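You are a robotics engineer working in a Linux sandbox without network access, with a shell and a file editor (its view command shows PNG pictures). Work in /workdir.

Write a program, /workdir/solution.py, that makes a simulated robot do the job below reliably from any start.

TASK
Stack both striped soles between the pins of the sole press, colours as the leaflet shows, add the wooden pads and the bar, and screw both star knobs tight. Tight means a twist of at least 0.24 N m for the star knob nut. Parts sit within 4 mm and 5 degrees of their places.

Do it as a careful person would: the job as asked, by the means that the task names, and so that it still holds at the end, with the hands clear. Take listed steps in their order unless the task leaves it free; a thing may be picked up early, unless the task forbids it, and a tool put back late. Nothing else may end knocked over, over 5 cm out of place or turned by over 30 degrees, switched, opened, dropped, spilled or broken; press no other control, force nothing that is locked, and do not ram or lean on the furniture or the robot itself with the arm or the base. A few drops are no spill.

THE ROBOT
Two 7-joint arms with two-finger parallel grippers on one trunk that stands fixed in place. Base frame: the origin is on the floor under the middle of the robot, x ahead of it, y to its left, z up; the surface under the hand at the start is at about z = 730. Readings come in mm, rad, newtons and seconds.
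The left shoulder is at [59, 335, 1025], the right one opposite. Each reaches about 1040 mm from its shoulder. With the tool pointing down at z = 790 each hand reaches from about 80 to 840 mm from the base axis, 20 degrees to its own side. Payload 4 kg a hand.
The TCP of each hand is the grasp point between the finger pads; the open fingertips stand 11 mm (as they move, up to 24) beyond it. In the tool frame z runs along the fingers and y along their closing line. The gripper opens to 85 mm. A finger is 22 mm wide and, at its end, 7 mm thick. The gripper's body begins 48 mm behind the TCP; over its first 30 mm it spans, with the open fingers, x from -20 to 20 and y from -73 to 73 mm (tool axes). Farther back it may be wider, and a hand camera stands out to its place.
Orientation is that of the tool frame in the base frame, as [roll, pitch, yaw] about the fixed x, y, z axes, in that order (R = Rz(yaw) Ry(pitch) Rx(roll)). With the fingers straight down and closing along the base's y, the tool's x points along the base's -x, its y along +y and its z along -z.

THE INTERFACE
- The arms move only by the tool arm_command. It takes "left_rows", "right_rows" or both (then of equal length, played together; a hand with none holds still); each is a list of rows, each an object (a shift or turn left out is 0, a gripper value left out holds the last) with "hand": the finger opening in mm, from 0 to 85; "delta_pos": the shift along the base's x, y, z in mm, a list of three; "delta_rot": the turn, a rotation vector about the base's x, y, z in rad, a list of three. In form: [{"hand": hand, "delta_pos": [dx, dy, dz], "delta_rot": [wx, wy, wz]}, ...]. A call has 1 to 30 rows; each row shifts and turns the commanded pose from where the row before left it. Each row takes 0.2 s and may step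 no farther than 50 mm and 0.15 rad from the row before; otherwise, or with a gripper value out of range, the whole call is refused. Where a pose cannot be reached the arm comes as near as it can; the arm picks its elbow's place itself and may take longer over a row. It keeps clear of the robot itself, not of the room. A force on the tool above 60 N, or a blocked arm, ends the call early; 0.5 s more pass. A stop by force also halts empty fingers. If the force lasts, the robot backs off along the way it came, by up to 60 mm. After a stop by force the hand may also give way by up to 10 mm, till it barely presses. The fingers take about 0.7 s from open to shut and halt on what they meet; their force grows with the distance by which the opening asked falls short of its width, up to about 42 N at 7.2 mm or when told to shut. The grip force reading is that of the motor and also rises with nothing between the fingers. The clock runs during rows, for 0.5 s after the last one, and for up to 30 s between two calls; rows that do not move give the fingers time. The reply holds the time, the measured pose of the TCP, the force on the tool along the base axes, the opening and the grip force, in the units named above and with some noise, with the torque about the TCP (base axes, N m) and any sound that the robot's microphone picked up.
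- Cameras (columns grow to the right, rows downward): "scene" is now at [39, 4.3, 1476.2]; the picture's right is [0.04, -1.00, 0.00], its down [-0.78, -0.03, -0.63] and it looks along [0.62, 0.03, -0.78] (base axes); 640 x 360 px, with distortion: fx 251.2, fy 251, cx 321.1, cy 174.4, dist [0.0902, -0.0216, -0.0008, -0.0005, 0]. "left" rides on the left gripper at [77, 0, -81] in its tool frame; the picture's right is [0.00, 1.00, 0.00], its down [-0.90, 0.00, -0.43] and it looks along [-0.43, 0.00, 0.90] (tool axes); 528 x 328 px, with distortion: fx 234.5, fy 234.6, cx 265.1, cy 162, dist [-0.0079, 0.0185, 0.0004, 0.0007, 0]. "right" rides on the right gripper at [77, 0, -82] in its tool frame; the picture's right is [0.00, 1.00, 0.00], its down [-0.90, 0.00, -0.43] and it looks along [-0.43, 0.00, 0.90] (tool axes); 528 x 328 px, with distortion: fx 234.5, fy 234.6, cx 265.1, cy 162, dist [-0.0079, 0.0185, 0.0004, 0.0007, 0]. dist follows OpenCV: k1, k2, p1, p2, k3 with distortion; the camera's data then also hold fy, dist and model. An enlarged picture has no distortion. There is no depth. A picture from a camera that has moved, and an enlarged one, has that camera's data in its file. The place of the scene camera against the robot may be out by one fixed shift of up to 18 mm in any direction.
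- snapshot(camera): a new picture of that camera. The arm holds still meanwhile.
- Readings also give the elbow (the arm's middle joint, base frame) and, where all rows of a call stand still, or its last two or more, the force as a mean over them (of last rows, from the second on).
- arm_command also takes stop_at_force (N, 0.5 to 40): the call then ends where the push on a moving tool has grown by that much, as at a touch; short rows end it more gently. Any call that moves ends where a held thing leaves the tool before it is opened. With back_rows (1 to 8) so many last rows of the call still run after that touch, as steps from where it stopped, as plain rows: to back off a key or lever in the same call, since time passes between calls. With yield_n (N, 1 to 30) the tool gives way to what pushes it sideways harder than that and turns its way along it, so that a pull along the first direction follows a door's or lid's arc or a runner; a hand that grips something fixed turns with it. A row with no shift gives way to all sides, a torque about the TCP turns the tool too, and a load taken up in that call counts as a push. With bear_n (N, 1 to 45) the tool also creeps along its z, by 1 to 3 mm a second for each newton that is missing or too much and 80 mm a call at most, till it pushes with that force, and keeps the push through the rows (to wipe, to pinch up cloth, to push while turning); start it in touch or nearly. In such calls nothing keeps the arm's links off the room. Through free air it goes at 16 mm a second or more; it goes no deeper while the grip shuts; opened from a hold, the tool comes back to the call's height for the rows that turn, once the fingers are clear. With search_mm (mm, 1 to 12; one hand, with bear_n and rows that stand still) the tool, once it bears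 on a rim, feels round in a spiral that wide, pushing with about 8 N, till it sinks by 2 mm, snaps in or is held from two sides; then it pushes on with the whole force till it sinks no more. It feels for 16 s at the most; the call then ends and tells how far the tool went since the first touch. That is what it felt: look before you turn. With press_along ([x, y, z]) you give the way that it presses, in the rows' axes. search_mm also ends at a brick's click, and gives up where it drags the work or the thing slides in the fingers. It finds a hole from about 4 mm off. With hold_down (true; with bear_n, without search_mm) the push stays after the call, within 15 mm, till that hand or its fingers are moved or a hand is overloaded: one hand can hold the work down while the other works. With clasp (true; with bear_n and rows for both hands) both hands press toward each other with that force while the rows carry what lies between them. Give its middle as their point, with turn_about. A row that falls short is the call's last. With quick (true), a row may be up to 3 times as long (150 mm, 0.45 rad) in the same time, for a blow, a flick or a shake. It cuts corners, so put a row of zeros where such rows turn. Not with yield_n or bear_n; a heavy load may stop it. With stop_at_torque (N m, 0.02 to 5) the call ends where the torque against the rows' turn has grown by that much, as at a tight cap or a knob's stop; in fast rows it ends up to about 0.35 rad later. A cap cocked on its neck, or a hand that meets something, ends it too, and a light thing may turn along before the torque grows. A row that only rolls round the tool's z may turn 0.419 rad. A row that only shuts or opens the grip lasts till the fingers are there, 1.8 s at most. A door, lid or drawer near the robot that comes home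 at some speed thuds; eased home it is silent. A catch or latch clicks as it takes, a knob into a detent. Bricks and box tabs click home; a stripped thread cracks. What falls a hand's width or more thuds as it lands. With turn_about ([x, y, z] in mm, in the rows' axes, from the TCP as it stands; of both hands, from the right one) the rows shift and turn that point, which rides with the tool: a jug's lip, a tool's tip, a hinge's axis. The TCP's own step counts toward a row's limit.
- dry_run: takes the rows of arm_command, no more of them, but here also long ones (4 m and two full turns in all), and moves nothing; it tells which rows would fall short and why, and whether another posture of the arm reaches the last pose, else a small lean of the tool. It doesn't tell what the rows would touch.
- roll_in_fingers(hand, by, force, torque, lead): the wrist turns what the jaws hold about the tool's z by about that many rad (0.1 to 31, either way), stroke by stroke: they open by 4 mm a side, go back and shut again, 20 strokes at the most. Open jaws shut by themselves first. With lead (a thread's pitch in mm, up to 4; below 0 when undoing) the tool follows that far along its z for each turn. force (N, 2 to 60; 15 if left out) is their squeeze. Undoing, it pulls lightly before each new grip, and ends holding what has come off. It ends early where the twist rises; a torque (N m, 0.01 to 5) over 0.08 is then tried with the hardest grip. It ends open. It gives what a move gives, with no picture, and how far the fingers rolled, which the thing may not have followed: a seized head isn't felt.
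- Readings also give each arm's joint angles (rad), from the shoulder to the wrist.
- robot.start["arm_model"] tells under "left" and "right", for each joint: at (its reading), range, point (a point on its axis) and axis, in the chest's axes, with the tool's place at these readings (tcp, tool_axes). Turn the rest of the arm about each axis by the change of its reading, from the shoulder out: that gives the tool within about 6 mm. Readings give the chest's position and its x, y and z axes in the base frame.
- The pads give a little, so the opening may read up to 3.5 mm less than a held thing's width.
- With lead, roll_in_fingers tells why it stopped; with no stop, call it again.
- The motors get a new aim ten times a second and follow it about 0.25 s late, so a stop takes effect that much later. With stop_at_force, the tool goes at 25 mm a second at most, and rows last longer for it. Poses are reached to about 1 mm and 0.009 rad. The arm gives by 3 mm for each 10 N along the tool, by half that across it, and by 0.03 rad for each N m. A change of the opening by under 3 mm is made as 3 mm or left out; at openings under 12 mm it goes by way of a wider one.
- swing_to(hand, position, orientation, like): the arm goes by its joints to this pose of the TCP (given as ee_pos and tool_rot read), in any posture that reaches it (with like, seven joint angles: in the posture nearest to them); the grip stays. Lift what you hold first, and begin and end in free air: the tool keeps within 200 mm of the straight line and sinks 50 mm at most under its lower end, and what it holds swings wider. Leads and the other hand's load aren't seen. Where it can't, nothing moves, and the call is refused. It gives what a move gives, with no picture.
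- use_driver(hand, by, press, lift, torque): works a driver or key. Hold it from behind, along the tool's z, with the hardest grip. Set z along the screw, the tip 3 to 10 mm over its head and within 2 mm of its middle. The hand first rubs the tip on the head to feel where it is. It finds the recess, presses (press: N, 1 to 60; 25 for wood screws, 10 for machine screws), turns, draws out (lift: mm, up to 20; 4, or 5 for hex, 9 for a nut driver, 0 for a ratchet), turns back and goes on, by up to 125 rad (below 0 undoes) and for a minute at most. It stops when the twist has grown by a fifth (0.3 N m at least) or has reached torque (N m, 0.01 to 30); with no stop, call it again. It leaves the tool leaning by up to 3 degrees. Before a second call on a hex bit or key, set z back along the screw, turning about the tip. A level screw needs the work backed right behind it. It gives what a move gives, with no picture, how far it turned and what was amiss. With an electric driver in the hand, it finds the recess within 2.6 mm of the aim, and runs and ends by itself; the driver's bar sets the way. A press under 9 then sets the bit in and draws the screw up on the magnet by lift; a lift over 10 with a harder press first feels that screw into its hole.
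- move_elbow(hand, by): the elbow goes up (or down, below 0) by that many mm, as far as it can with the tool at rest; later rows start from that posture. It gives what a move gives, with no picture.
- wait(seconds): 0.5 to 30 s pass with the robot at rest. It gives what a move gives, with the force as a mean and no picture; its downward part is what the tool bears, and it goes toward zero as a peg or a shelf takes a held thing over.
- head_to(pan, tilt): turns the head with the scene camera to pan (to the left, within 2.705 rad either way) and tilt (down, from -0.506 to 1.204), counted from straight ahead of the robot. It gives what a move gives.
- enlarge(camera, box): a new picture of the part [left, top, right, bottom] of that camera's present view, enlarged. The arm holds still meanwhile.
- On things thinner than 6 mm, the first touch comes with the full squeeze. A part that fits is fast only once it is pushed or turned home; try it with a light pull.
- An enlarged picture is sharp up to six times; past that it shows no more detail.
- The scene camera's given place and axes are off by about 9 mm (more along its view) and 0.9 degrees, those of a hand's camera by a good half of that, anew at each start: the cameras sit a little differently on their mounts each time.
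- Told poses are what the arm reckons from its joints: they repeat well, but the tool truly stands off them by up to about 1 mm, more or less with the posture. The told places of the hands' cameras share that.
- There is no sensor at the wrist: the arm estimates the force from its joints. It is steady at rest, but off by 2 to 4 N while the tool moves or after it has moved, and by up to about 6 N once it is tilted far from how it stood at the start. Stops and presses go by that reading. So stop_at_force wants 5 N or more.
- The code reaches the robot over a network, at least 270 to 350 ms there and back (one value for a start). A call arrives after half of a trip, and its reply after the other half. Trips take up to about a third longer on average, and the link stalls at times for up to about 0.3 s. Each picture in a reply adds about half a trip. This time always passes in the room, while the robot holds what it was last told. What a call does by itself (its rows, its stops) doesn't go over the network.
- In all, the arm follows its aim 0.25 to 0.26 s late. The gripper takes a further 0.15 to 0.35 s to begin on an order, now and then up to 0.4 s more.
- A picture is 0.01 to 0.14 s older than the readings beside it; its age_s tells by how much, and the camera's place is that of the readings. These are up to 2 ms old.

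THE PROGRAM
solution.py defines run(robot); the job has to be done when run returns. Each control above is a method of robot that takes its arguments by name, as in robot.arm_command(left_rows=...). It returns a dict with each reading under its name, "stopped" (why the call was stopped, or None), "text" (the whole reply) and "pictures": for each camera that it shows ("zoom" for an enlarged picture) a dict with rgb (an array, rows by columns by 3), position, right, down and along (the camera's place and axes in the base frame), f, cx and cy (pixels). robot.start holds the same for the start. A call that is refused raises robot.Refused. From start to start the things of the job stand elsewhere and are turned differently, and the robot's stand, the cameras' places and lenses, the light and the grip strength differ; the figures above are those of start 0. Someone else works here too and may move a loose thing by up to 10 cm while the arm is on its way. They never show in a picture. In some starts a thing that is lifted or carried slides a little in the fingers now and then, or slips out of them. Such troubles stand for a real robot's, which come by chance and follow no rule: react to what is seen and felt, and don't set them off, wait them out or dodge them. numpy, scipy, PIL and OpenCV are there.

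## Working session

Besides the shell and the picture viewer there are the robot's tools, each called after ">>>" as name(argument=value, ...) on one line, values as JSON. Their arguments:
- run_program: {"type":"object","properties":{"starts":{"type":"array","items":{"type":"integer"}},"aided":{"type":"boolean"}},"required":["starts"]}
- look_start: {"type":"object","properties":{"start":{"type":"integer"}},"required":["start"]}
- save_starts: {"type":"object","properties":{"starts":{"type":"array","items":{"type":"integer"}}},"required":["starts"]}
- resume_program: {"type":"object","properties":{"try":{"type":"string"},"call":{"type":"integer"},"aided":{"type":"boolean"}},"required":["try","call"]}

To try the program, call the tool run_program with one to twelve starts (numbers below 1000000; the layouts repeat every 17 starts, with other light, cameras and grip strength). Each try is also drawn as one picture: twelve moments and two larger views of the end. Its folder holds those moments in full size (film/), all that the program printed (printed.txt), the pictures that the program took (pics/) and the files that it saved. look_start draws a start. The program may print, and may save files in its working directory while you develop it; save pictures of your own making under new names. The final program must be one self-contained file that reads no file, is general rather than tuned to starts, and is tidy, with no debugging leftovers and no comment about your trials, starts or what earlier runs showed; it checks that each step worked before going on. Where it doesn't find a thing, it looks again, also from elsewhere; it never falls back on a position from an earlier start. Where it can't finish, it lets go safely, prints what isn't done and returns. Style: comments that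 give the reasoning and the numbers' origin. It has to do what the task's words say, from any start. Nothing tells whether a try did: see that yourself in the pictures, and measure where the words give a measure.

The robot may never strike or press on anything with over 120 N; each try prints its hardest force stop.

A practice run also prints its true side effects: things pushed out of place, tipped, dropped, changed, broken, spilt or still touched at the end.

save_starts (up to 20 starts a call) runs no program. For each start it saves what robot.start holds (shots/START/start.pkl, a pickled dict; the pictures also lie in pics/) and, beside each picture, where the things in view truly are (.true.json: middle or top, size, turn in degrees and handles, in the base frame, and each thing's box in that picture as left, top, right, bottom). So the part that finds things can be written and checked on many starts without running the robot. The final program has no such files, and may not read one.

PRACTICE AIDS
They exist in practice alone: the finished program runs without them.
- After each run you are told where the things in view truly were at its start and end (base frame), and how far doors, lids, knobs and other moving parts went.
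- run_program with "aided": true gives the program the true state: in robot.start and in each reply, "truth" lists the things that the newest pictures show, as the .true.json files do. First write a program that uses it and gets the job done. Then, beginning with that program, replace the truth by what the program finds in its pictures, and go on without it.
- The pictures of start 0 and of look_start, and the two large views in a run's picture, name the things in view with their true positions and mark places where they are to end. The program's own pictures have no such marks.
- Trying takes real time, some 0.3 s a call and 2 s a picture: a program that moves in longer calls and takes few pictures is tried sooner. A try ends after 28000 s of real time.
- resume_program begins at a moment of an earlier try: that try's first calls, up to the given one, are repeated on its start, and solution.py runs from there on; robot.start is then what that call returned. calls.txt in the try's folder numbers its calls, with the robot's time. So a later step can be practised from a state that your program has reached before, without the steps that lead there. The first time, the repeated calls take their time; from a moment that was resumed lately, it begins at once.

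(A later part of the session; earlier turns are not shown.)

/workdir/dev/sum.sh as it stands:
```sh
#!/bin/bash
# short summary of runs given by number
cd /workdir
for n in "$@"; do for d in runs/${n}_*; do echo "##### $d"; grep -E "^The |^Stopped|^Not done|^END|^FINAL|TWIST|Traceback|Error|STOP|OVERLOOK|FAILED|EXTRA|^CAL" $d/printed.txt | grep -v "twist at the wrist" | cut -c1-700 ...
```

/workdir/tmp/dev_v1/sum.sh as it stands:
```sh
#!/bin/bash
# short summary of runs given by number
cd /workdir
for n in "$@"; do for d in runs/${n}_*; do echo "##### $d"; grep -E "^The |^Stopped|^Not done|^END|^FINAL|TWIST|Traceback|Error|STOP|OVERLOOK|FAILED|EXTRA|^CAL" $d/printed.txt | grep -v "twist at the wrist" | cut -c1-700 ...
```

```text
truly, at the end (base frame, mm): black sole layer middle [549.0, -72.0, 745.0], turned 91.0 degrees; orange sole layer middle [550.0, -72.0, 751.0], turned 91.0 degrees; white sole layer middle [550.0, -73.0, 757.0], turned 91.0 degrees; blue sole layer middle [550.0, -72.0, 763.0], turned 91.0 degrees; yellow sole layer middle [549.0, -72.0, 769.0], turned 91.0 degrees; pressure pad middle [550.0, -72.0, 779.0], turned 90.0 degrees; black sole layer middle [550.0, -168.0, 745.0], turned -91.0 degrees; orange sole layer middle [550.0, -168.0, 751.0], turned -90.0 degrees; white sole layer middle [549.0, -168.0, 757.0], turned -91.0 degrees; blue sole layer middle [549.0, -168.0, 763.0], turned -90.0 degrees; yellow sole layer middle [549.0, -168.0, 769.0], turned -90.0 degrees; pressure pad middle [605.0, -381.0, 749.0], turned 148.0 degrees; press bar middle [683.0, -113.0, 737.0], turned -92.0 degrees; star knob nut middle [368.0, -224.0, 740.0], turned -84.0 degrees; star knob nut middle [436.0, -134.0, 740.0], turned 39.0 degrees; slatted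 rest middle [531.0, -430.0, 736.0], turned -90.0 degrees
0, 745.0], 91.0, 180), ('orange', [550.0, -72.0, 751.0], 91.0, 180), ('white', [550.0, -73.0, 757.0], 91.0, 180), ('blue', [550.0, -72.0, 763.0], 91.0, 180), ('yellow', [549.0, -72.0, 769.0], 91.0, 180), ('pressure', [550.0, -72.0, 779.0], 90.0, 180), ('black', [550.0, -168.0, 745.0], -91.0, 0), ('orange', [550.0, -168.0, 751.0], -90.0, 0), ('white', [549.0, -168.0, 757.0], -91.0, 0), ('blue', [549.0, -168.0, 763.0], -90.0, 0), ('yellow', [549.0, -168.0, 769.0], -90.0, 0), ('pressure', [605.0, -381.0, 749.0], 148.0, 180), ('press', [683.0, -113.0, 737.0], -92.0, 0), ('star', [368.0, -224.0, 740.0], -84.0, 0), ('star', [436.0, -134.0, 740.0], 39.0, 0)]
                                                                                                                                                                                                       
                                                                                                                                                                                                       
                                                                                                                                                                                                       
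                                                                                                                                                                                                       
                                                                                                                                                                                                       
                                                                                                                                                                                                       
                                                                                                                                                                                                       
                                                                                                                                                                                                       
                                                                                                                                                                                                       
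END calls 350 t 759.4 cpu 115.410905703

start 25: the program ran to its end; ended at 1345 s after 477 calls; force stops 0; side effects: none; picture: runs/032_start25/film.png
truly, at the start (base frame, mm): black sole layer middle [703.0, 415.0, 745.0], turned 87.0 degrees; orange sole layer middle [527.0, 511.0, 745.0], turned 87.0 degrees; white sole layer middle [699.0, 327.0, 745.0], turned 87.0 degrees; blue sole layer middle [519.0, 335.0, 745.0], turned 87.0 degrees; yellow sole layer middle [707.0, 503.0, 745.0], turned 87.0 degrees; pressure pad middle [523.0, 423.0, 749.0], turned 87.0 degrees; black sole layer middle [465.0, -236.0, 745.0], turned -95.0 degrees; orange sole layer middle [636.0, -340.0, 745.0], turned -95.0 degrees; white sole layer middle [473.0, -149.0, 745.0], turned -95.0 degrees; blue sole layer middle [644.0, -253.0, 745.0], turned -95.0 degrees; yellow sole layer middle [456.0, -324.0, 745.0], turned -95.0 degrees; pressure pad middle [652.0, -165.0, 749.0], turned -95.0 degrees; press bar middle [691.0, 86.0, 737.0], turned -100.0 degrees; star knob nut middle [375.0, -35.0, 740.0], turned -53.0 degrees; star knob nut middle [392.0, 102.0, 740.0], turned -7.0 degrees; slatted rest middle [613.0, 419.0, 736.0], turned -93.0 degrees
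truly, at the end (base frame, mm): black sole layer middle [550.0, 127.0, 745.0], turned 90.0 degrees; orange sole layer middle [550.0, 127.0, 751.0], turned 90.0 degrees; white sole layer middle [550.0, 128.0, 757.0], turned 91.0 degrees; blue sole layer middle [550.0, 127.0, 763.0], turned 90.0 degrees; yellow sole layer middle [550.0, 128.0, 769.0], turned 90.0 degrees; pressure pad middle [550.0, 128.0, 779.0], turned 90.0 degrees; white sole layer middle [549.0, 32.0, 757.0], turned -90.0 degrees; blue sole layer middle [550.0, 33.0, 763.0], turned -90.0 degrees; pressure pad middle [549.0, 33.0, 779.0], turned -90.0 degrees; press bar middle [550.0, 81.0, 793.0], turned -90.0 degrees; star knob nut middle [550.0, -36.0, 810.0], turned -10.0 degrees; star knob nut middle [550.0, 196.0, 810.0], turned -77.0 degrees; header card middle [545.0, -508.0, 805.0], turned 0.0 degrees; one-slot divider middle [545.0, -543.0, 755.0], turned 0.0 degrees; three-slot divider middle [545.0, -581.0, 755.0], turned 0.0 degrees; one-slot divider middle [545.0, -619.0, 755.0], turned 0.0 degrees
ck', [550.0, 127.0, 745.0], 90.0, 180), ('orange', [550.0, 127.0, 751.0], 90.0, 180), ('white', [550.0, 128.0, 757.0], 91.0, 180), ('blue', [550.0, 127.0, 763.0], 90.0, 180), ('yellow', [550.0, 128.0, 769.0], 90.0, 180), ('pressure', [550.0, 128.0, 779.0], 90.0, 180), ('black', [550.0, 32.0, 745.0], -90.0, 0), ('orange', [550.0, 32.0, 751.0], -90.0, 0), ('white', [549.0, 32.0, 757.0], -90.0, 0), ('blue', [550.0, 33.0, 763.0], -90.0, 0), ('yellow', [550.0, 32.0, 769.0], -90.0, 0), ('pressure', [549.0, 33.0, 779.0], -90.0, 0), ('press', [550.0, 81.0, 793.0], -90.0, 0), ('star', [550.0, -36.0, 810.0], -10.0, 0), ('star', [550.0, 196.0, 810.0], -77.0, 0)]
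                                                                                                                                                                                                       
                                                                                                                                                                                                       
                                                                                                                                                                                                       
                                                                                                                                                                                                       
                                                                                                                                                                                                       
                                                                                                                                                                                                       
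                                                                                                                                                                                                       
                                                                                                                                                                                                       
                                                                                                                                                                                                       
END calls 477 t 1344.8 cpu 43.822328887

start 27: the program ran to its end; ended at 1334 s after 458 calls; force stops 0; side effects: none; picture: runs/032_start27/film.png
truly, at the start (base frame, mm): black sole layer middle [728.0, 305.0, 745.0], turned 87.0 degrees; orange sole layer middle [553.0, 404.0, 745.0], turned 87.0 degrees; white sole layer middle [723.0, 217.0, 745.0], turned 87.0 degrees; blue sole layer middle [543.0, 228.0, 745.0], turned 87.0 degrees; yellow sole layer middle [733.0, 393.0, 745.0], turned 87.0 degrees; pressure pad middle [548.0, 316.0, 749.0], turned 87.0 degrees; black sole layer middle [561.0, -352.0, 745.0], turned -77.0 degrees; orange sole layer middle [756.0, -396.0, 745.0], turned -77.0 degrees; white sole layer middle [541.0, -266.0, 745.0], turned -77.0 degrees; blue sole layer middle [736.0, -311.0, 745.0], turned -77.0 degrees; yellow sole layer middle [581.0, -437.0, 745.0], turned -77.0 degrees; pressure pad middle [716.0, -225.0, 749.0], turned -77.0 degrees; press bar middle [796.0, -10.0, 737.0], turned -91.0 degrees; star knob nut middle [469.0, 33.0, 740.0], turned -165.0 degrees; star knob nut middle [484.0, -45.0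, 740.0], turned 69.0 degrees; slatted rest middle [638.0, 311.0, 736.0], turned -93.0 degrees
truly, at the end (base frame, mm): black sole layer middle [650.0, 28.0, 745.0], turned 90.0 degrees; orange sole layer middle [650.0, 28.0, 751.0], turned 90.0 degrees; white sole layer middle [651.0, 28.0, 757.0], turned 90.0 degrees; blue sole layer middle [650.0, 27.0, 763.0], turned 90.0 degrees; yellow sole layer middle [650.0, 28.0, 769.0], turned 90.0 degrees; pressure pad middle [651.0, 27.0, 779.0], turned 90.0 degrees; white sole layer middle [650.0, -67.0, 757.0], turned -90.0 degrees; blue sole layer middle [651.0, -67.0, 763.0], turned -91.0 degrees; pressure pad middle [649.0, -67.0, 778.0], turned -90.0 degrees; press bar middle [650.0, -20.0, 793.0], turned -90.0 degrees; star knob nut middle [650.0, 96.0, 810.0], turned 112.0 degrees; star knob nut middle [650.0, -136.0, 810.0], turned 145.0 degrees; header card middle [645.0, -608.0, 805.0], turned 0.0 degrees; one-slot divider middle [645.0, -643.0, 755.0], turned 0.0 degrees; three-slot divider middle [645.0, -681.0, 755.0], turned 0.0 degrees; slatted rest middle [649.0, -332.0, 736.0], turned -77.0 degrees
k', [650.0, 28.0, 745.0], 90.0, 180), ('orange', [650.0, 28.0, 751.0], 90.0, 180), ('white', [651.0, 28.0, 757.0], 90.0, 180), ('blue', [650.0, 27.0, 763.0], 90.0, 180), ('yellow', [650.0, 28.0, 769.0], 90.0, 180), ('pressure', [651.0, 27.0, 779.0], 90.0, 180), ('black', [650.0, -68.0, 745.0], -91.0, 0), ('orange', [650.0, -67.0, 751.0], -90.0, 0), ('white', [650.0, -67.0, 757.0], -90.0, 0), ('blue', [651.0, -67.0, 763.0], -91.0, 0), ('yellow', [650.0, -67.0, 769.0], -90.0, 0), ('pressure', [649.0, -67.0, 778.0], -90.0, 0), ('press', [650.0, -20.0, 793.0], -90.0, 0), ('star', [650.0, 96.0, 810.0], 112.0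, 0), ('star', [650.0, -136.0, 810.0], 145.0, 0)]
                                                                                                                                                                                                       
                                                                                                                                                                                                       
                                                                                                                                                                                                       
                                                                                                                                                                                                       
                                                                                                                                                                                                       
                                                                                                                                                                                                       
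                                                                                                                                                                                                       
                                                                                                                                                                                                       
                                                                                                                                                                                                       
END calls 458 t 1333.6 cpu 35.771871304

start 28: the program ran to its end; ended at 1347 s after 456 calls; force stops 0; side effects: none; picture: runs/032_start28/film.png
truly, at the start (base frame, mm): black sole layer middle [710.0, 182.0, 745.0], turned 87.0 degrees; orange sole layer middle [534.0, 278.0, 745.0], turned 87.0 degrees; white sole layer middle [706.0, 94.0, 745.0], turned 87.0 degrees; blue sole layer middle [526.0, 102.0, 745.0], turned 87.0 degrees; yellow sole layer middle [714.0, 270.0, 745.0], turned 87.0 degrees; pressure pad middle [530.0, 190.0, 749.0], turned 87.0 degrees; black sole layer middle [529.0, -441.0, 745.0], turned -80.0 degrees; orange sole layer middle [722.0, -496.0, 745.0], turned -80.0 degrees; white sole layer middle [514.0, -354.0, 745.0], turned -80.0 degrees; blue sole layer middle [706.0, -409.0, 745.0], turned -80.0 degrees; yellow sole layer middle [545.0, -528.0, 745.0], turned -80.0 degrees; pressure pad middle [691.0, -323.0, 749.0], turned -80.0 degrees; press bar middle [723.0, -120.0, 737.0], turned -90.0 degrees; star knob nut middle [433.0, -182.0, 740.0], turned 121.0 degrees; star knob nut middle [455.0, -120.0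, 740.0], turned 70.0 degrees; slatted rest middle [621.0, 186.0, 736.0], turned -93.0 degrees
truly, at the end (base frame, mm): black sole layer middle [601.0, -72.0, 745.0], turned 90.0 degrees; orange sole layer middle [600.0, -72.0, 751.0], turned 90.0 degrees; white sole layer middle [599.0, -72.0, 757.0], turned 91.0 degrees; blue sole layer middle [600.0, -72.0, 763.0], turned 91.0 degrees; yellow sole layer middle [600.0, -72.0, 769.0], turned 91.0 degrees; pressure pad middle [600.0, -72.0, 779.0], turned 90.0 degrees; black sole layer middle [600.0, -168.0, 745.0], turned -91.0 degrees; orange sole layer middle [600.0, -168.0, 751.0], turned -91.0 degrees; white sole layer middle [600.0, -168.0, 757.0], turned -90.0 degrees; blue sole layer middle [600.0, -168.0, 763.0], turned -90.0 degrees; yellow sole layer middle [600.0, -168.0, 769.0], turned -90.0 degrees; pressure pad middle [600.0, -168.0, 779.0], turned -90.0 degrees; press bar middle [600.0, -120.0, 793.0], turned -90.0 degrees; star knob nut middle [600.0, -236.0, 810.0], turned -152.0 degrees; star knob nut middle [600.0, -4.0, 810.0], turned -14.0 degrees; header card middle [595.0, -708.0, 805.0], turned 0.0 degrees
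2.0, 745.0], 90.0, 180), ('orange', [600.0, -72.0, 751.0], 90.0, 180), ('white', [599.0, -72.0, 757.0], 91.0, 180), ('blue', [600.0, -72.0, 763.0], 91.0, 180), ('yellow', [600.0, -72.0, 769.0], 91.0, 180), ('pressure', [600.0, -72.0, 779.0], 90.0, 180), ('black', [600.0, -168.0, 745.0], -91.0, 0), ('orange', [600.0, -168.0, 751.0], -91.0, 0), ('white', [600.0, -168.0, 757.0], -90.0, 0), ('blue', [600.0, -168.0, 763.0], -90.0, 0), ('yellow', [600.0, -168.0, 769.0], -90.0, 0), ('pressure', [600.0, -168.0, 779.0], -90.0, 0), ('press', [600.0, -120.0, 793.0], -90.0, 0), ('star', [600.0, -236.0, 810.0], -152.0, 0), ('star', [600.0, -4.0, 810.0], -14.0, 0)]
                                                                                                                                                                                                       
                                                                                                                                                                                                       
                                                                                                                                                                                                       
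                                                                                                                                                                                                       
                                                                                                                                                                                                       
                                                                                                                                                                                                       
                                                                                                                                                                                                       
                                                                                                                                                                                                       
                                                                                                                                                                                                       
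END calls 456 t 1346.5 cpu 37.901735321

start 29: the program ran to its end; ended at 1335 s after 469 calls; force stops 0; side effects: none; picture: runs/032_start29/film.png
truly, at the start (base frame, mm): black sole layer middle [702.0, 180.0, 745.0], turned 88.0 degrees; orange sole layer middle [526.0, 275.0, 745.0], turned 88.0 degrees; white sole layer middle [698.0, 92.0, 745.0], turned 88.0 degrees; blue sole layer middle [518.0, 99.0, 745.0], turned 88.0 degrees; yellow sole layer middle [706.0, 268.0, 745.0], turned 88.0 degrees; pressure pad middle [522.0, 187.0, 749.0], turned 88.0 degrees; black sole layer middle [526.0, -449.0, 745.0], turned -91.0 degrees; orange sole layer middle [705.0, -540.0, 745.0], turned -91.0 degrees; white sole layer middle [527.0, -361.0, 745.0], turned -91.0 degrees; blue sole layer middle [706.0, -452.0, 745.0], turned -91.0 degrees; yellow sole layer middle [525.0, -537.0, 745.0], turned -91.0 degrees; pressure pad middle [707.0, -364.0, 749.0], turned -91.0 degrees; press bar middle [717.0, -106.0, 737.0], turned -89.0 degrees; star knob nut middle [484.0, -67.0, 740.0], turned -47.0 degrees; star knob nut middle [419.0, -82.0, 740.0], turned 177.0 degrees; slatted rest middle [616.0, -451.0, 736.0], turned -91.0 degrees
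truly, at the end (base frame, mm): black sole layer middle [600.0, -72.0, 745.0], turned 90.0 degrees; orange sole layer middle [600.0, -72.0, 751.0], turned 91.0 degrees; white sole layer middle [600.0, -72.0, 757.0], turned 91.0 degrees; blue sole layer middle [600.0, -73.0, 763.0], turned 90.0 degrees; yellow sole layer middle [600.0, -72.0, 769.0], turned 91.0 degrees; pressure pad middle [600.0, -72.0, 779.0], turned 90.0 degrees; black sole layer middle [599.0, -168.0, 745.0], turned -90.0 degrees; orange sole layer middle [600.0, -168.0, 751.0], turned -91.0 degrees; white sole layer middle [600.0, -168.0, 757.0], turned -91.0 degrees; blue sole layer middle [599.0, -168.0, 763.0], turned -91.0 degrees; yellow sole layer middle [600.0, -168.0, 768.0], turned -91.0 degrees; pressure pad middle [599.0, -168.0, 778.0], turned -90.0 degrees; press bar middle [600.0, -119.0, 793.0], turned -90.0 degrees; star knob nut middle [600.0, -4.0, 810.0], turned -169.0 degrees; star knob nut middle [600.0, -236.0, 810.0], turned -174.0 degrees; slatted rest middle [616.0, -451.0, 736.0], turned -91.0 degrees
.0, 745.0], 90.0, 180), ('orange', [600.0, -72.0, 751.0], 91.0, 180), ('white', [600.0, -72.0, 757.0], 91.0, 180), ('blue', [600.0, -73.0, 763.0], 90.0, 180), ('yellow', [600.0, -72.0, 769.0], 91.0, 180), ('pressure', [600.0, -72.0, 779.0], 90.0, 180), ('black', [599.0, -168.0, 745.0], -90.0, 0), ('orange', [600.0, -168.0, 751.0], -91.0, 0), ('white', [600.0, -168.0, 757.0], -91.0, 0), ('blue', [599.0, -168.0, 763.0], -91.0, 0), ('yellow', [600.0, -168.0, 768.0], -91.0, 0), ('pressure', [599.0, -168.0, 778.0], -90.0, 0), ('press', [600.0, -119.0, 793.0], -90.0, 0), ('star', [600.0, -4.0, 810.0], -169.0, 0), ('star', [600.0, -236.0, 810.0], -174.0, 0)]
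                                                                                                                                                                                                       
                                                                                                                                                                                                       
                                                                                                                                                                                                       
                                                                                                                                                                                                       
                                                                                                                                                                                                       
                                                                                                                                                                                                       
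                                                                                                                                                                                                       
                                                                                                                                                                                                       
                                                                                                                                                                                                       
END calls 469 t 1334.4 cpu 46.513576403

start 30: the program ran to its end; ended at 755 s after 376 calls; force stops 0; side effects: none; picture: runs/032_start30/film.png
truly, at the start (base frame, mm): black sole layer middle [697.0, 213.0, 745.0], turned 91.0 degrees; orange sole layer middle [515.0, 297.0, 745.0], turned 91.0 degrees; white sole layer middle [700.0, 125.0, 745.0], turned 91.0 degrees; blue sole layer middle [520.0, 121.0, 745.0], turned 91.0 degrees; yellow sole layer middle [695.0, 301.0, 745.0], turned 91.0 degrees; pressure pad middle [517.0, 209.0, 749.0], turned 91.0 degrees; black sole layer middle [496.0, -466.0, 745.0], turned -82.0 degrees; orange sole layer middle [686.0, -530.0, 745.0], turned -82.0 degrees; white sole layer middle [484.0, -379.0, 745.0], turned -82.0 degrees; blue sole layer middle [674.0, -442.0, 745.0], turned -82.0 degrees; yellow sole layer middle [507.0, -553.0, 745.0], turned -82.0 degrees; pressure pad middle [662.0, -355.0, 749.0], turned -82.0 degrees; press bar middle [721.0, -102.0, 737.0], turned -95.0 degrees; star knob nut middle [411.0, -146.0, 740.0], turned -94.0 degrees; star knob nut middle [434.0, -276.0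, 740.0], turned 88.0 degrees; slatted rest middle [585.0, -455.0, 736.0], turned -82.0 degrees
truly, at the end (base frame, mm): black sole layer middle [550.0, -73.0, 745.0], turned 91.0 degrees; orange sole layer middle [550.0, -72.0, 751.0], turned 91.0 degrees; white sole layer middle [550.0, -72.0, 757.0], turned 91.0 degrees; blue sole layer middle [550.0, -72.0, 763.0], turned 90.0 degrees; yellow sole layer middle [549.0, -73.0, 769.0], turned 91.0 degrees; pressure pad middle [518.0, 209.0, 749.0], turned 91.0 degrees; black sole layer middle [550.0, -168.0, 745.0], turned -91.0 degrees; orange sole layer middle [549.0, -167.0, 751.0], turned -90.0 degrees; white sole layer middle [550.0, -167.0, 757.0], turned -91.0 degrees; blue sole layer middle [550.0, -168.0, 763.0], turned -91.0 degrees; yellow sole layer middle [540.0, -297.0, 733.0], turned 93.0 degrees; pressure pad middle [662.0, -355.0, 749.0], turned -82.0 degrees; press bar middle [721.0, -102.0, 737.0], turned -95.0 degrees; star knob nut middle [411.0, -146.0, 740.0], turned -94.0 degrees; star knob nut middle [434.0, -276.0, 740.0], turned 88.0 degrees; header card middle [545.0, -708.0, 805.0], turned 0.0 degrees
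-73.0, 745.0], 91.0, 180), ('orange', [550.0, -72.0, 751.0], 91.0, 180), ('white', [550.0, -72.0, 757.0], 91.0, 180), ('blue', [550.0, -72.0, 763.0], 90.0, 180), ('yellow', [549.0, -73.0, 769.0], 91.0, 180), ('pressure', [518.0, 209.0, 749.0], 91.0, 180), ('black', [550.0, -168.0, 745.0], -91.0, 0), ('orange', [549.0, -167.0, 751.0], -90.0, 0), ('white', [550.0, -167.0, 757.0], -91.0, 0), ('blue', [550.0, -168.0, 763.0], -91.0, 0), ('yellow', [540.0, -297.0, 733.0], 93.0, 180), ('pressure', [662.0, -355.0, 749.0], -82.0, 0), ('press', [721.0, -102.0, 737.0], -95.0, 0), ('star', [411.0, -146.0, 740.0], -94.0, 0), ('star', [434.0, -276.0, 740.0], 88.0, 0)]
                                                                                                                                                                                                       
                                                                                                                                                                                                       
                                                                                                                                                                                                       
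                                                                                                                                                                                                       
                                                                                                                                                                                                       
                                                                                                                                                                                                       
                                                                                                                                                                                                       
                                                                                                                                                                                                       
                                                                                                                                                                                                       
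END calls 376 t 754.2 cpu 122.626068

start 31: the program ran to its end; ended at 1428 s after 495 calls; force stops 0; side effects: none; picture: runs/032_start31/film.png
truly, at the start (base frame, mm): black sole layer middle [629.0, 261.0, 745.0], turned 88.0 degrees; orange sole layer middle [452.0, 354.0, 745.0], turned 88.0 degrees; white sole layer middle [626.0, 173.0, 745.0], turned 88.0 degrees; blue sole layer middle [447.0, 178.0, 745.0], turned 88.0 degrees; yellow sole layer middle [632.0, 348.0, 745.0], turned 88.0 degrees; pressure pad middle [449.0, 266.0, 749.0], turned 88.0 degrees; black sole layer middle [537.0, -328.0, 745.0], turned -101.0 degrees; orange sole layer middle [698.0, -447.0, 745.0], turned -101.0 degrees; white sole layer middle [553.0, -241.0, 745.0], turned -101.0 degrees; blue sole layer middle [714.0, -361.0, 745.0], turned -101.0 degrees; yellow sole layer middle [521.0, -414.0, 745.0], turned -101.0 degrees; pressure pad middle [757.0, -234.0, 748.0], turned 96.0 degrees; press bar middle [725.0, -10.0, 737.0], turned -85.0 degrees; star knob nut middle [389.0, 63.0, 740.0], turned -91.0 degrees; star knob nut middle [423.0, -113.0, 740.0], turned -154.0 degrees; slatted rest middle [539.0, 264.0, 736.0], turned -92.0 degrees
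truly, at the end (base frame, mm): black sole layer middle [550.0, 27.0, 745.0], turned 90.0 degrees; orange sole layer middle [550.0, 28.0, 751.0], turned 90.0 degrees; white sole layer middle [549.0, 28.0, 757.0], turned 90.0 degrees; blue sole layer middle [549.0, 27.0, 763.0], turned 91.0 degrees; yellow sole layer middle [550.0, 28.0, 769.0], turned 91.0 degrees; pressure pad middle [551.0, 27.0, 779.0], turned 90.0 degrees; black sole layer middle [550.0, -68.0, 745.0], turned -91.0 degrees; orange sole layer middle [550.0, -68.0, 751.0], turned -91.0 degrees; white sole layer middle [550.0, -67.0, 757.0], turned -90.0 degrees; blue sole layer middle [550.0, -67.0, 763.0], turned -90.0 degrees; pressure pad middle [549.0, -68.0, 778.0], turned -90.0 degrees; press bar middle [551.0, -20.0, 793.0], turned -90.0 degrees; star knob nut middle [550.0, 96.0, 810.0], turned -173.0 degrees; star knob nut middle [550.0, -136.0, 810.0], turned -71.0 degrees; header card middle [545.0, -608.0, 805.0], turned 0.0 degrees; one-slot divider middle [545.0, -643.0, 755.0], turned 0.0 degrees
', [550.0, 27.0, 745.0], 90.0, 180), ('orange', [550.0, 28.0, 751.0], 90.0, 180), ('white', [549.0, 28.0, 757.0], 90.0, 180), ('blue', [549.0, 27.0, 763.0], 91.0, 180), ('yellow', [550.0, 28.0, 769.0], 91.0, 180), ('pressure', [551.0, 27.0, 779.0], 90.0, 180), ('black', [550.0, -68.0, 745.0], -91.0, 0), ('orange', [550.0, -68.0, 751.0], -91.0, 0), ('white', [550.0, -67.0, 757.0], -90.0, 0), ('blue', [550.0, -67.0, 763.0], -90.0, 0), ('yellow', [550.0, -68.0, 768.0], -91.0, 0), ('pressure', [549.0, -68.0, 778.0], -90.0, 0), ('press', [551.0, -20.0, 793.0], -90.0, 0), ('star', [550.0, 96.0, 810.0], -173.0, 0), ('star', [550.0, -136.0, 810.0], -71.0, 0)]
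                                                                                                                                                                                                       
                                                                                                                                                                                                       
                                                                                                                                                                                                       
                                                                                                                                                                                                       
                                                                                                                                                                                                       
                                                                                                                                                                                                       
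                                                                                                                                                                                                       
                                                                                                                                                                                                       
                                                                                                                                                                                                       
END calls 495 t 1427.1 cpu 50.709662768

start 32: the program ran to its end; ended at 1362 s after 473 calls; force stops 0; side effects: none; picture: runs/032_start32/film.png
truly, at the start (base frame, mm): black sole layer middle [611.0, 322.0, 745.0], turned 92.0 degrees; orange sole layer middle [428.0, 404.0, 745.0], turned 92.0 degrees; white sole layer middle [614.0, 234.0, 745.0], turned 92.0 degrees; blue sole layer middle [434.0, 228.0, 745.0], turned 92.0 degrees; yellow sole layer middle [608.0, 410.0, 745.0], turned 92.0 degrees; pressure pad middle [431.0, 316.0, 749.0], turned 92.0 degrees; black sole layer middle [437.0, -354.0, 745.0], turned -91.0 degrees; orange sole layer middle [615.0, -445.0, 745.0], turned -91.0 degrees; white sole layer middle [439.0, -266.0, 745.0], turned -91.0 degrees; blue sole layer middle [617.0, -357.0, 745.0], turned -91.0 degrees; yellow sole layer middle [436.0, -442.0, 745.0], turned -91.0 degrees; pressure pad middle [619.0, -269.0, 749.0], turned -91.0 degrees; press bar middle [692.0, -14.0, 737.0], turned -90.0 degrees; star knob nut middle [405.0, 84.0, 740.0], turned 11.0 degrees; star knob nut middle [428.0, -29.0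, 740.0], turned -139.0 degrees; slatted rest middle [527.0, -356.0, 736.0], turned -91.0 degrees
truly, at the end (base frame, mm): black sole layer middle [549.0, 28.0, 745.0], turned 91.0 degrees; orange sole layer middle [549.0, 28.0, 751.0], turned 91.0 degrees; white sole layer middle [549.0, 28.0, 757.0], turned 91.0 degrees; blue sole layer middle [550.0, 28.0, 763.0], turned 91.0 degrees; yellow sole layer middle [549.0, 28.0, 769.0], turned 91.0 degrees; pressure pad middle [550.0, 27.0, 779.0], turned 90.0 degrees; black sole layer middle [549.0, -67.0, 745.0], turned -90.0 degrees; orange sole layer middle [549.0, -67.0, 751.0], turned -90.0 degrees; white sole layer middle [549.0, -68.0, 757.0], turned -91.0 degrees; blue sole layer middle [549.0, -67.0, 763.0], turned -90.0 degrees; pressure pad middle [549.0, -67.0, 779.0], turned -90.0 degrees; press bar middle [550.0, -20.0, 793.0], turned -90.0 degrees; star knob nut middle [550.0, 96.0, 810.0], turned -98.0 degrees; star knob nut middle [550.0, -136.0, 810.0], turned -78.0 degrees; header card middle [545.0, -608.0, 805.0], turned 0.0 degrees; one-slot divider middle [545.0, -643.0, 755.0], turned 0.0 degrees
k', [549.0, 28.0, 745.0], 91.0, 180), ('orange', [549.0, 28.0, 751.0], 91.0, 180), ('white', [549.0, 28.0, 757.0], 91.0, 180), ('blue', [550.0, 28.0, 763.0], 91.0, 180), ('yellow', [549.0, 28.0, 769.0], 91.0, 180), ('pressure', [550.0, 27.0, 779.0], 90.0, 180), ('black', [549.0, -67.0, 745.0], -90.0, 0), ('orange', [549.0, -67.0, 751.0], -90.0, 0), ('white', [549.0, -68.0, 757.0], -91.0, 0), ('blue', [549.0, -67.0, 763.0], -90.0, 0), ('yellow', [549.0, -68.0, 769.0], -91.0, 0), ('pressure', [549.0, -67.0, 779.0], -90.0, 0), ('press', [550.0, -20.0, 793.0], -90.0, 0), ('star', [550.0, 96.0, 810.0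], -98.0, 0), ('star', [550.0, -136.0, 810.0], -78.0, 0)]
                                                                                                                                                                                                       
                                                                                                                                                                                                       
                                                                                                                                                                                                       
                                                                                                                                                                                                       
                                                                                                                                                                                                       
                                                                                                                                                                                                       
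                                                                                                                                                                                                       
                                                                                                                                                                                                       
                                                                                                                                                                                                       
END calls 473 t 1361.4 cpu 36.887481947
```

```bash
cd /workdir; dev/sum.sh 032 | grep -vE "^CAL|^FINAL|^END|holds a twist" | cut -c1-220
```

```text
##### runs/032_start18
   STOP call 324 arm_command stopped in row 7 (left hand): the force on the tool changed by as much as was asked; the commanded pose now lies on the row's line, as far along as the tool got
   STOP call 325 arm_command stopped in row 3 (left hand): it sank and bears again, or is held from two sides; the commanded pose is now the measured one
   EXTRA call 325 {'the left tool went since the first touch': [1.0, -1.1, -10.4]}
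   STOP call 348 arm_command stopped in row 7 (right hand): the force on the tool changed by as much as was asked; the commanded pose now lies on the row's line, as far along as the tool got
   STOP call 349 arm_command stopped in row 3 (right hand): it sank and bears again, or is held from two sides; the commanded pose is now the measured one
   EXTRA call 349 {'the right tool went since the first touch': [0.8, -0.6, -11.3]}
Not done: nothing
##### runs/032_start22
   STOP call 347 arm_command stopped in row 8 (right hand): the force on the tool changed by as much as was asked; the commanded pose now lies on the row's line, as far along as the tool got
   STOP call 348 arm_command stopped in row 3 (right hand): it sank and bears again, or is held from two sides; the commanded pose is now the measured one
   EXTRA call 348 {'the right tool went since the first touch': [1.7, -0.4, -11.3]}
Not done: nothing
##### runs/032_start24
   STOP call 276 arm_command stopped in row 7 (right hand): the held thing left the tool; the commanded pose is now the measured one
The right pad: the right arm did not arrive (stopped in row 7 (right hand): the held thing left the tool; the commanded pose is now the measured one).
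OVERLOOK [280] right pad [ 621.9 -341.4  850.6] sup 0.68 n60 [ 568.4 -423.9  720.2] [15.81, 43.82, -111.43] err [-37.5 -38.6 -34.3] true yaw 148.0 tilt 180 cpu 6.2
  [282 t584] look right pad FAILED sup 0.48 n13 [ 587.9 -378.5  760.1] [-1.84, -5.1, 73.38] err [-16.5   2.7   4.1] true yaw 148.0 tilt 180  | seat [  38.3 -212.2  -26.8]
The right pad: it is not where it was.
OVERLOOK [284] right pad [ 568.4 -423.9  720.2] sup 0.62 n60 [ 597.4 -375.6  769.6] [1.45, -10.69, 65.06] err [-6.7  6.2 13.7] true yaw 148.0 tilt 180 cpu 6.2
OVERLOOK [290] right pad [ 439.4 -119.   742.4] sup 0.85 n25 [546.3 -58.  791.2] [-2.94, -8.18, 11.14] err [-2.7 13.7  5.3] true yaw 90.0 tilt 180 cpu 3.1
  [292 t613] look right pad FAILED sup 0.48 n13 [544.8 -59.1 785.5] [-2.75, -3.41, 10.97] err [-4.8 12.6 -0.5] true yaw 90.0 tilt 180  | seat [ -4.3 107.2  -1.7]
The right pad: it is not where it was.
OVERLOOK [295] right pad [546.3 -58.  791.2] sup 0.58 n60 [552.  -63.8 770.7] [5.36, 21.94, 2.94] err [ -0.6   8.7 -14.8] true yaw 90.0 tilt 180 cpu 6.0
OVERLOOK [301] right pad [ 439.4 -119.   742.4] sup 0.87 n26 [546.1 -58.6 792.8] [-6.82, -9.72, 10.16] err [-2.7 12.7  7. ] true yaw 90.0 tilt 180 cpu 3.1
  [303 t641] look right pad FAILED sup 0.51 n13 [563.3 -80.8 751.9] [10.87, 6.61, -13.42] err [ 12.7  -7.4 -33.9] true yaw 90.0 tilt 180  | seat [ 14.2  85.5 -35.3]
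The right pad: it is not where it was.
OVERLOOK [306] right pad [546.1 -58.6 792.8] sup 0.57 n60 [504.3 -79.9 746.4] [-26.29, 6.95, 174.98] err [-43.7  -8.5 -39.3] true yaw 90.0 tilt 180 cpu 5.8
OVERLOOK [312] right pad [ 439.4 -119.   742.4] sup 0.86 n26 [546.7 -58.2 790.7] [-5.11, -7.21, 10.84] err [-2.3 13.2  4.8] true yaw 90.0 tilt 180 cpu 3.2
  [314 t670] look right pad FAILED sup 0.48 n13 [563.9 -76.  758.1] [3.44, -2.98, -8.27] err [ 14.3  -3.6 -27.9] true yaw 90.0 tilt 180  | seat [ 14.8  90.3 -29.1]
The right pad: it is not where it was.
OVERLOOK [316] right pad [546.7 -58.2 790.7] sup 0.52 n60 [552.2 -60.2 776.6] [3.12, 14.26, 7.63] err [ 0.4 12.  -9.1] true yaw 90.0 tilt 180 cpu 5.8
OVERLOOK [322] right pad [ 439.4 -119.   742.4] sup 0.83 n23 [545.7 -58.  792.7] [1.23, -9.16, 12.17] err [-3.3 14.3  6.8] true yaw 90.0 tilt 180 cpu 3.3
  [324 t696] look right pad FAILED sup 0.47 n13 [541.4 -59.1 789.2] [-1.39, -9.07, 11.68] err [-7.5 12.8  3.3] true yaw 90.0 tilt 180  | seat [ -7.7 107.3   2. ]
The right pad: it is not where it was.
OVERLOOK [327] right pad [545.7 -58.  792.7] sup 0.53 n60 [444.6 -90.9 685.1] [36.34, 13.54, -152.08] err [-102.6  -17.1 -100.1] true yaw 90.0 tilt 180 cpu 5.7
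OVERLOOK [333] right pad [ 439.4 -119.   742.4] sup 0.83 n30 [545.8 -58.3 792.9] [1.22, -9.37, 12.01] err [-3.1 13.9  7. ] true yaw 90.0 tilt 180 cpu 3.4
  [335 t724] look right pad FAILED sup 0.44 n13 [546.3 -57.9 790.9] [0.59, -5.55, 12.67] err [-3.1 14.2  5. ] true yaw 90.0 tilt 180  | seat [ -2.8 108.5   3.8]
The right pad: it is not where it was.
OVERLOOK [338] right pad [545.8 -58.3 792.9] sup 0.54 n60 [510.6 -74.8 753.4] [13.74, 37.34, -160.23] err [-38.7   0.4 -31.8] true yaw 90.0 tilt 180 cpu 5.8
OVERLOOK [344] right pad [ 439.4 -119.   742.4] sup 0.88 n27 [546.3 -58.8 792.7] [-7.9, -9.28, 9.76] err [-2.5 12.3  6.9] true yaw 90.0 tilt 180 cpu 2.9
  [346 t752] look right pad FAILED sup 0.50 n13 [562.3 -77.8 759.9] [10.2, 0.53, -10.17] err [ 12.3  -4.6 -26. ] true yaw 90.0 tilt 180  | seat [ 13.2  88.5 -27.2]
The right pad: it is not where it was.
Stopped: the right pad failed 8 times.
Not done: right pad, bar, left knob, right knob
##### runs/032_start25
   STOP call 44 arm_command stopped in row 16 (left hand): the held thing left the tool; the commanded pose is now the measured one
The left black layer: the left arm did not arrive (stopped in row 16 (left hand): the held thing left the tool; the commanded pose is now the measured one).
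OVERLOOK [48] left black layer [549.3 129.6 842. ] sup 0.78 n60 [550.1 126.1 754.7] [7.61, -5.12, 1.08]  cpu 6.8
   STOP call 166 arm_command stopped in row 6 (left hand): the held thing left the tool; the commanded pose is now the measured one
The left blue layer: the left arm did not arrive (stopped in row 6 (left hand): the held thing left the tool; the commanded pose is now the measured one).
OVERLOOK [170] left blue layer [518.4 335.  825.4] sup 1.00 n4 [517.  334.9 747.2] [0.78, -0.97, -2.31] err [-1.  -0.1 -0.8] true yaw 88.0 tilt 180 cpu 0.5
   STOP call 355 arm_command stopped in row 7 (right hand): the force on the tool changed by as much as was asked; the commanded pose now lies on the row's line, as far along as the tool got
   EXTRA call 356 {'the right tool went since the first touch': [-0.1, -0.3, -1.0]}
Not done: nothing
##### runs/032_start27
Not done: nothing
##### runs/032_start28
   STOP call 325 arm_command stopped in row 7 (left hand): the force on the tool changed by as much as was asked; the commanded pose now lies on the row's line, as far along as the tool got
   EXTRA call 326 {'the left tool went since the first touch': [-0.3, 0.2, -0.8]}
   STOP call 350 arm_command stopped in row 7 (right hand): the force on the tool changed by as much as was asked; the commanded pose now lies on the row's line, as far along as the tool got
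   STOP call 351 arm_command stopped in row 3 (right hand): it sank and bears again, or is held from two sides; the commanded pose is now the measured one
   EXTRA call 351 {'the right tool went since the first touch': [0.9, 0.7, -11.3]}
Not done: nothing
##### runs/032_start29
   STOP call 347 arm_command stopped in row 7 (right hand): the force on the tool changed by as much as was asked; the commanded pose now lies on the row's line, as far along as the tool got
   STOP call 348 arm_command stopped in row 3 (right hand): it sank and bears again, or is held from two sides; the commanded pose is now the measured one
   EXTRA call 348 {'the right tool went since the first touch': [1.5, 0.3, -11.3]}
Not done: nothing
##### runs/032_start30
The right black layer: it does not sit in its place.
The right black layer: it has moved.
The right black layer: it has moved.
The right black layer: it has moved.
The right black layer: it has moved.
The right black layer: it has moved.
   STOP call 295 arm_command stopped in row 17 (right hand): the held thing left the tool; the commanded pose is now the measured one
The right yellow layer: the right arm did not arrive (stopped in row 17 (right hand): the held thing left the tool; the commanded pose is now the measured one).
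OVERLOOK [299] right yellow layer [ 547.6 -193.9  841.1] sup 0.63 n60 [ 550.8 -277.3  772.7] [17.86, -22.34, 11.32] err [11.8 20.7 37.1] true yaw 93.0 tilt 180 cpu 6.1
OVERLOOK [305] right yellow layer [ 439.6 -119.6  742.3] sup 0.83 n15 [550.3 -62.4 775.1] [15.82, 8.12, 10.57] err [ 0.8 11.4  3.2] true yaw 91.0 tilt 180 cpu 1.6
  [307 t595] look right yellow layer FAILED sup 0.47 n13 [554.3 -59.2 763.7] [4.66, 14.91, 15.07] err [ 4.5 14.  -8.2] true yaw 91.0 tilt 180  | seat [  3.8 109.8  -9.2]
The right yellow layer: it is not where it was.
OVERLOOK [310] right yellow layer [550.3 -62.4 775.1] sup 0.64 n60 [496.  -81.9 722.2] [21.29, 27.99, -161.06] err [-52.4  -7.8 -49.5] true yaw 91.0 tilt 180 cpu 6.0
OVERLOOK [316] right yellow layer [ 439.6 -119.6  742.3] sup 0.81 n8 [549.1 -60.9 773.3] [0.82, 1.63, 12.64] err [ 0.1 12.1  1.3] true yaw 91.0 tilt 180 cpu 0.8
  [318 t622] look right yellow layer FAILED sup 0.44 n13 [550.5 -59.5 766.4] [0.33, 7.37, 13.82] err [ 1.1 13.4 -5.5] true yaw 91.0 tilt 180  | seat [ -0.  109.4  -6.4]
The right yellow layer: it is not where it was.
OVERLOOK [321] right yellow layer [549.1 -60.9 773.3] sup 0.64 n60 [494.2 -82.5 720.9] [22.25, 26.39, -161.32] err [-54.2  -8.4 -50.8] true yaw 91.0 tilt 180 cpu 6.1
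OVERLOOK [327] right yellow layer [ 439.6 -119.6  742.3] sup 0.81 n8 [549.5 -61.  774.8] [-6.42, 0.03, 12.46] err [ 0.5 11.7  2.8] true yaw 91.0 tilt 180 cpu 0.8
  [329 t647] look right yellow layer FAILED sup 0.49 n13 [549.7 -60.8 771.8] [-1.38, 0.77, 12.47] err [ 0.6 12.2 -0.2] true yaw 91.0 tilt 180  | seat [ -0.8 108.2  -1.1]
The right yellow layer: it is not where it was.
OVERLOOK [332] right yellow layer [549.5 -61.  774.8] sup 0.62 n60 [477.4 -88.1 704.8] [28.86, 24.9, -157.99] err [-70.7 -14.  -66.9] true yaw 91.0 tilt 180 cpu 5.8
OVERLOOK [338] right yellow layer [ 439.6 -119.6  742.3] sup 0.84 n15 [550.2 -62.4 775.1] [14.56, 6.32, 10.89] err [ 0.8 11.3  3.2] true yaw 91.0 tilt 180 cpu 1.5
  [340 t672] look right yellow layer FAILED sup 0.46 n13 [553.1 -60.4 766.4] [1.74, 10.29, 13.65] err [ 3.5 12.7 -5.5] true yaw 91.0 tilt 180  | seat [  2.5 108.6  -6.4]
The right yellow layer: it is not where it was.
OVERLOOK [343] right yellow layer [550.2 -62.4 775.1] sup 0.64 n60 [494.4 -82.1 721.5] [22.49, 27.14, -161.1] err [-54.   -8.1 -50.2] true yaw 91.0 tilt 180 cpu 5.8
OVERLOOK [349] right yellow layer [ 439.6 -119.6  742.3] sup 0.84 n15 [550.4 -62.6 774.3] [14.77, 7.48, 10.7] err [ 0.9 11.1  2.4] true yaw 91.0 tilt 180 cpu 1.5
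  [351 t698] look right yellow layer FAILED sup 0.47 n13 [549.8 -62.5 768.4] [5.05, 4.19, 11.38] err [ 0.5 10.7 -3.5] true yaw 91.0 tilt 180  | seat [ -0.7 106.4  -4.4]
The right yellow layer: it is not where it was.
OVERLOOK [354] right yellow layer [550.4 -62.6 774.3] sup 0.64 n60 [494.1 -82.  721.8] [22.94, 26.98, -161.01] err [-54.2  -8.  -49.9] true yaw 91.0 tilt 180 cpu 5.6
OVERLOOK [360] right yellow layer [ 439.6 -119.6  742.3] sup 0.85 n15 [550.4 -63.  774. ] [16.35, 9.22, 10.1] err [ 0.8 10.8  2.2] true yaw 91.0 tilt 180 cpu 1.6
  [362 t723] look right yellow layer FAILED sup 0.44 n13 [513.4 -73.1 741.5] [-6.94, 7.48, 169.62] err [-35.3  -0.4 -30.5] true yaw 91.0 tilt 180  | seat [-37.   95.7 -31.4]
The right yellow layer: it is not where it was.
OVERLOOK [365] right yellow layer [550.4 -63.  774. ] sup 0.64 n60 [494.8 -81.7 721.5] [21.61, 27.76, -161.2] err [-53.6  -7.6 -50.3] true yaw 91.0 tilt 180 cpu 5.8
OVERLOOK [371] right yellow layer [ 439.6 -119.6  742.3] sup 0.80 n8 [549.1 -61.1 773.6] [1.24, 0.82, 12.65] err [ 0.  11.9  1.6] true yaw 91.0 tilt 180 cpu 0.8
  [373 t748] look right yellow layer FAILED sup 0.48 n13 [545.9 -62.5 772.6] [0.54, -3.49, 11.53] err [-2.9 10.6  0.6] true yaw 91.0 tilt 180  | seat [ -4.6 106.5  -0.2]
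The right yellow layer: it is not where it was.
Stopped: the right yellow layer failed 8 times.
Not done: right yellow layer, left pad, right pad, bar, left knob, right knob
##### runs/032_start31
  [63 t155] look right black layer FAILED sup 0.45 n9 [527. -51. 738.] [-11.37, -6.08, -63.38] err [-23.  -78.6  -9.9] true yaw 90.0 tilt 180  | seat [-22.9  17.7 -11.7]
The right black layer: it is not where it was.
OVERLOOK [66] right black layer [549.1 -68.2 734.9] sup 0.67 n60 [571.3 -26.6 799.8] [21.45, 56.95, -164.39] err [ 21.9 -51.8  52.6] true yaw 90.0 tilt 180 cpu 6.3
  [312 t638] look bar FAILED sup 0.46 n1 [730.   -8.2 748.4] [6.22, -0.61, 5.43] err [18.  81.5  4.4] true yaw -84.0 tilt 0  | seat [180.4  12.9 -52.1]
The bar: it is not where it was.
OVERLOOK [316] bar [725.   -9.5 744.2] sup 1.00 n4 [712.  -89.5 743.7] [-0.6, -2.69, 5.85] err [ 0.3 -0.5 -0.3] true yaw -84.0 tilt 0 cpu 0.6
Not done: nothing
##### runs/032_start32
   STOP call 349 arm_command stopped in row 7 (right hand): the force on the tool changed by as much as was asked; the commanded pose now lies on the row's line, as far along as the tool got
   STOP call 350 arm_command stopped in row 3 (right hand): it sank and bears again, or is held from two sides; the commanded pose is now the measured one
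   EXTRA call 350 {'the right tool went since the first touch': [1.7, -0.8, -11.2]}
Not done: nothing
```

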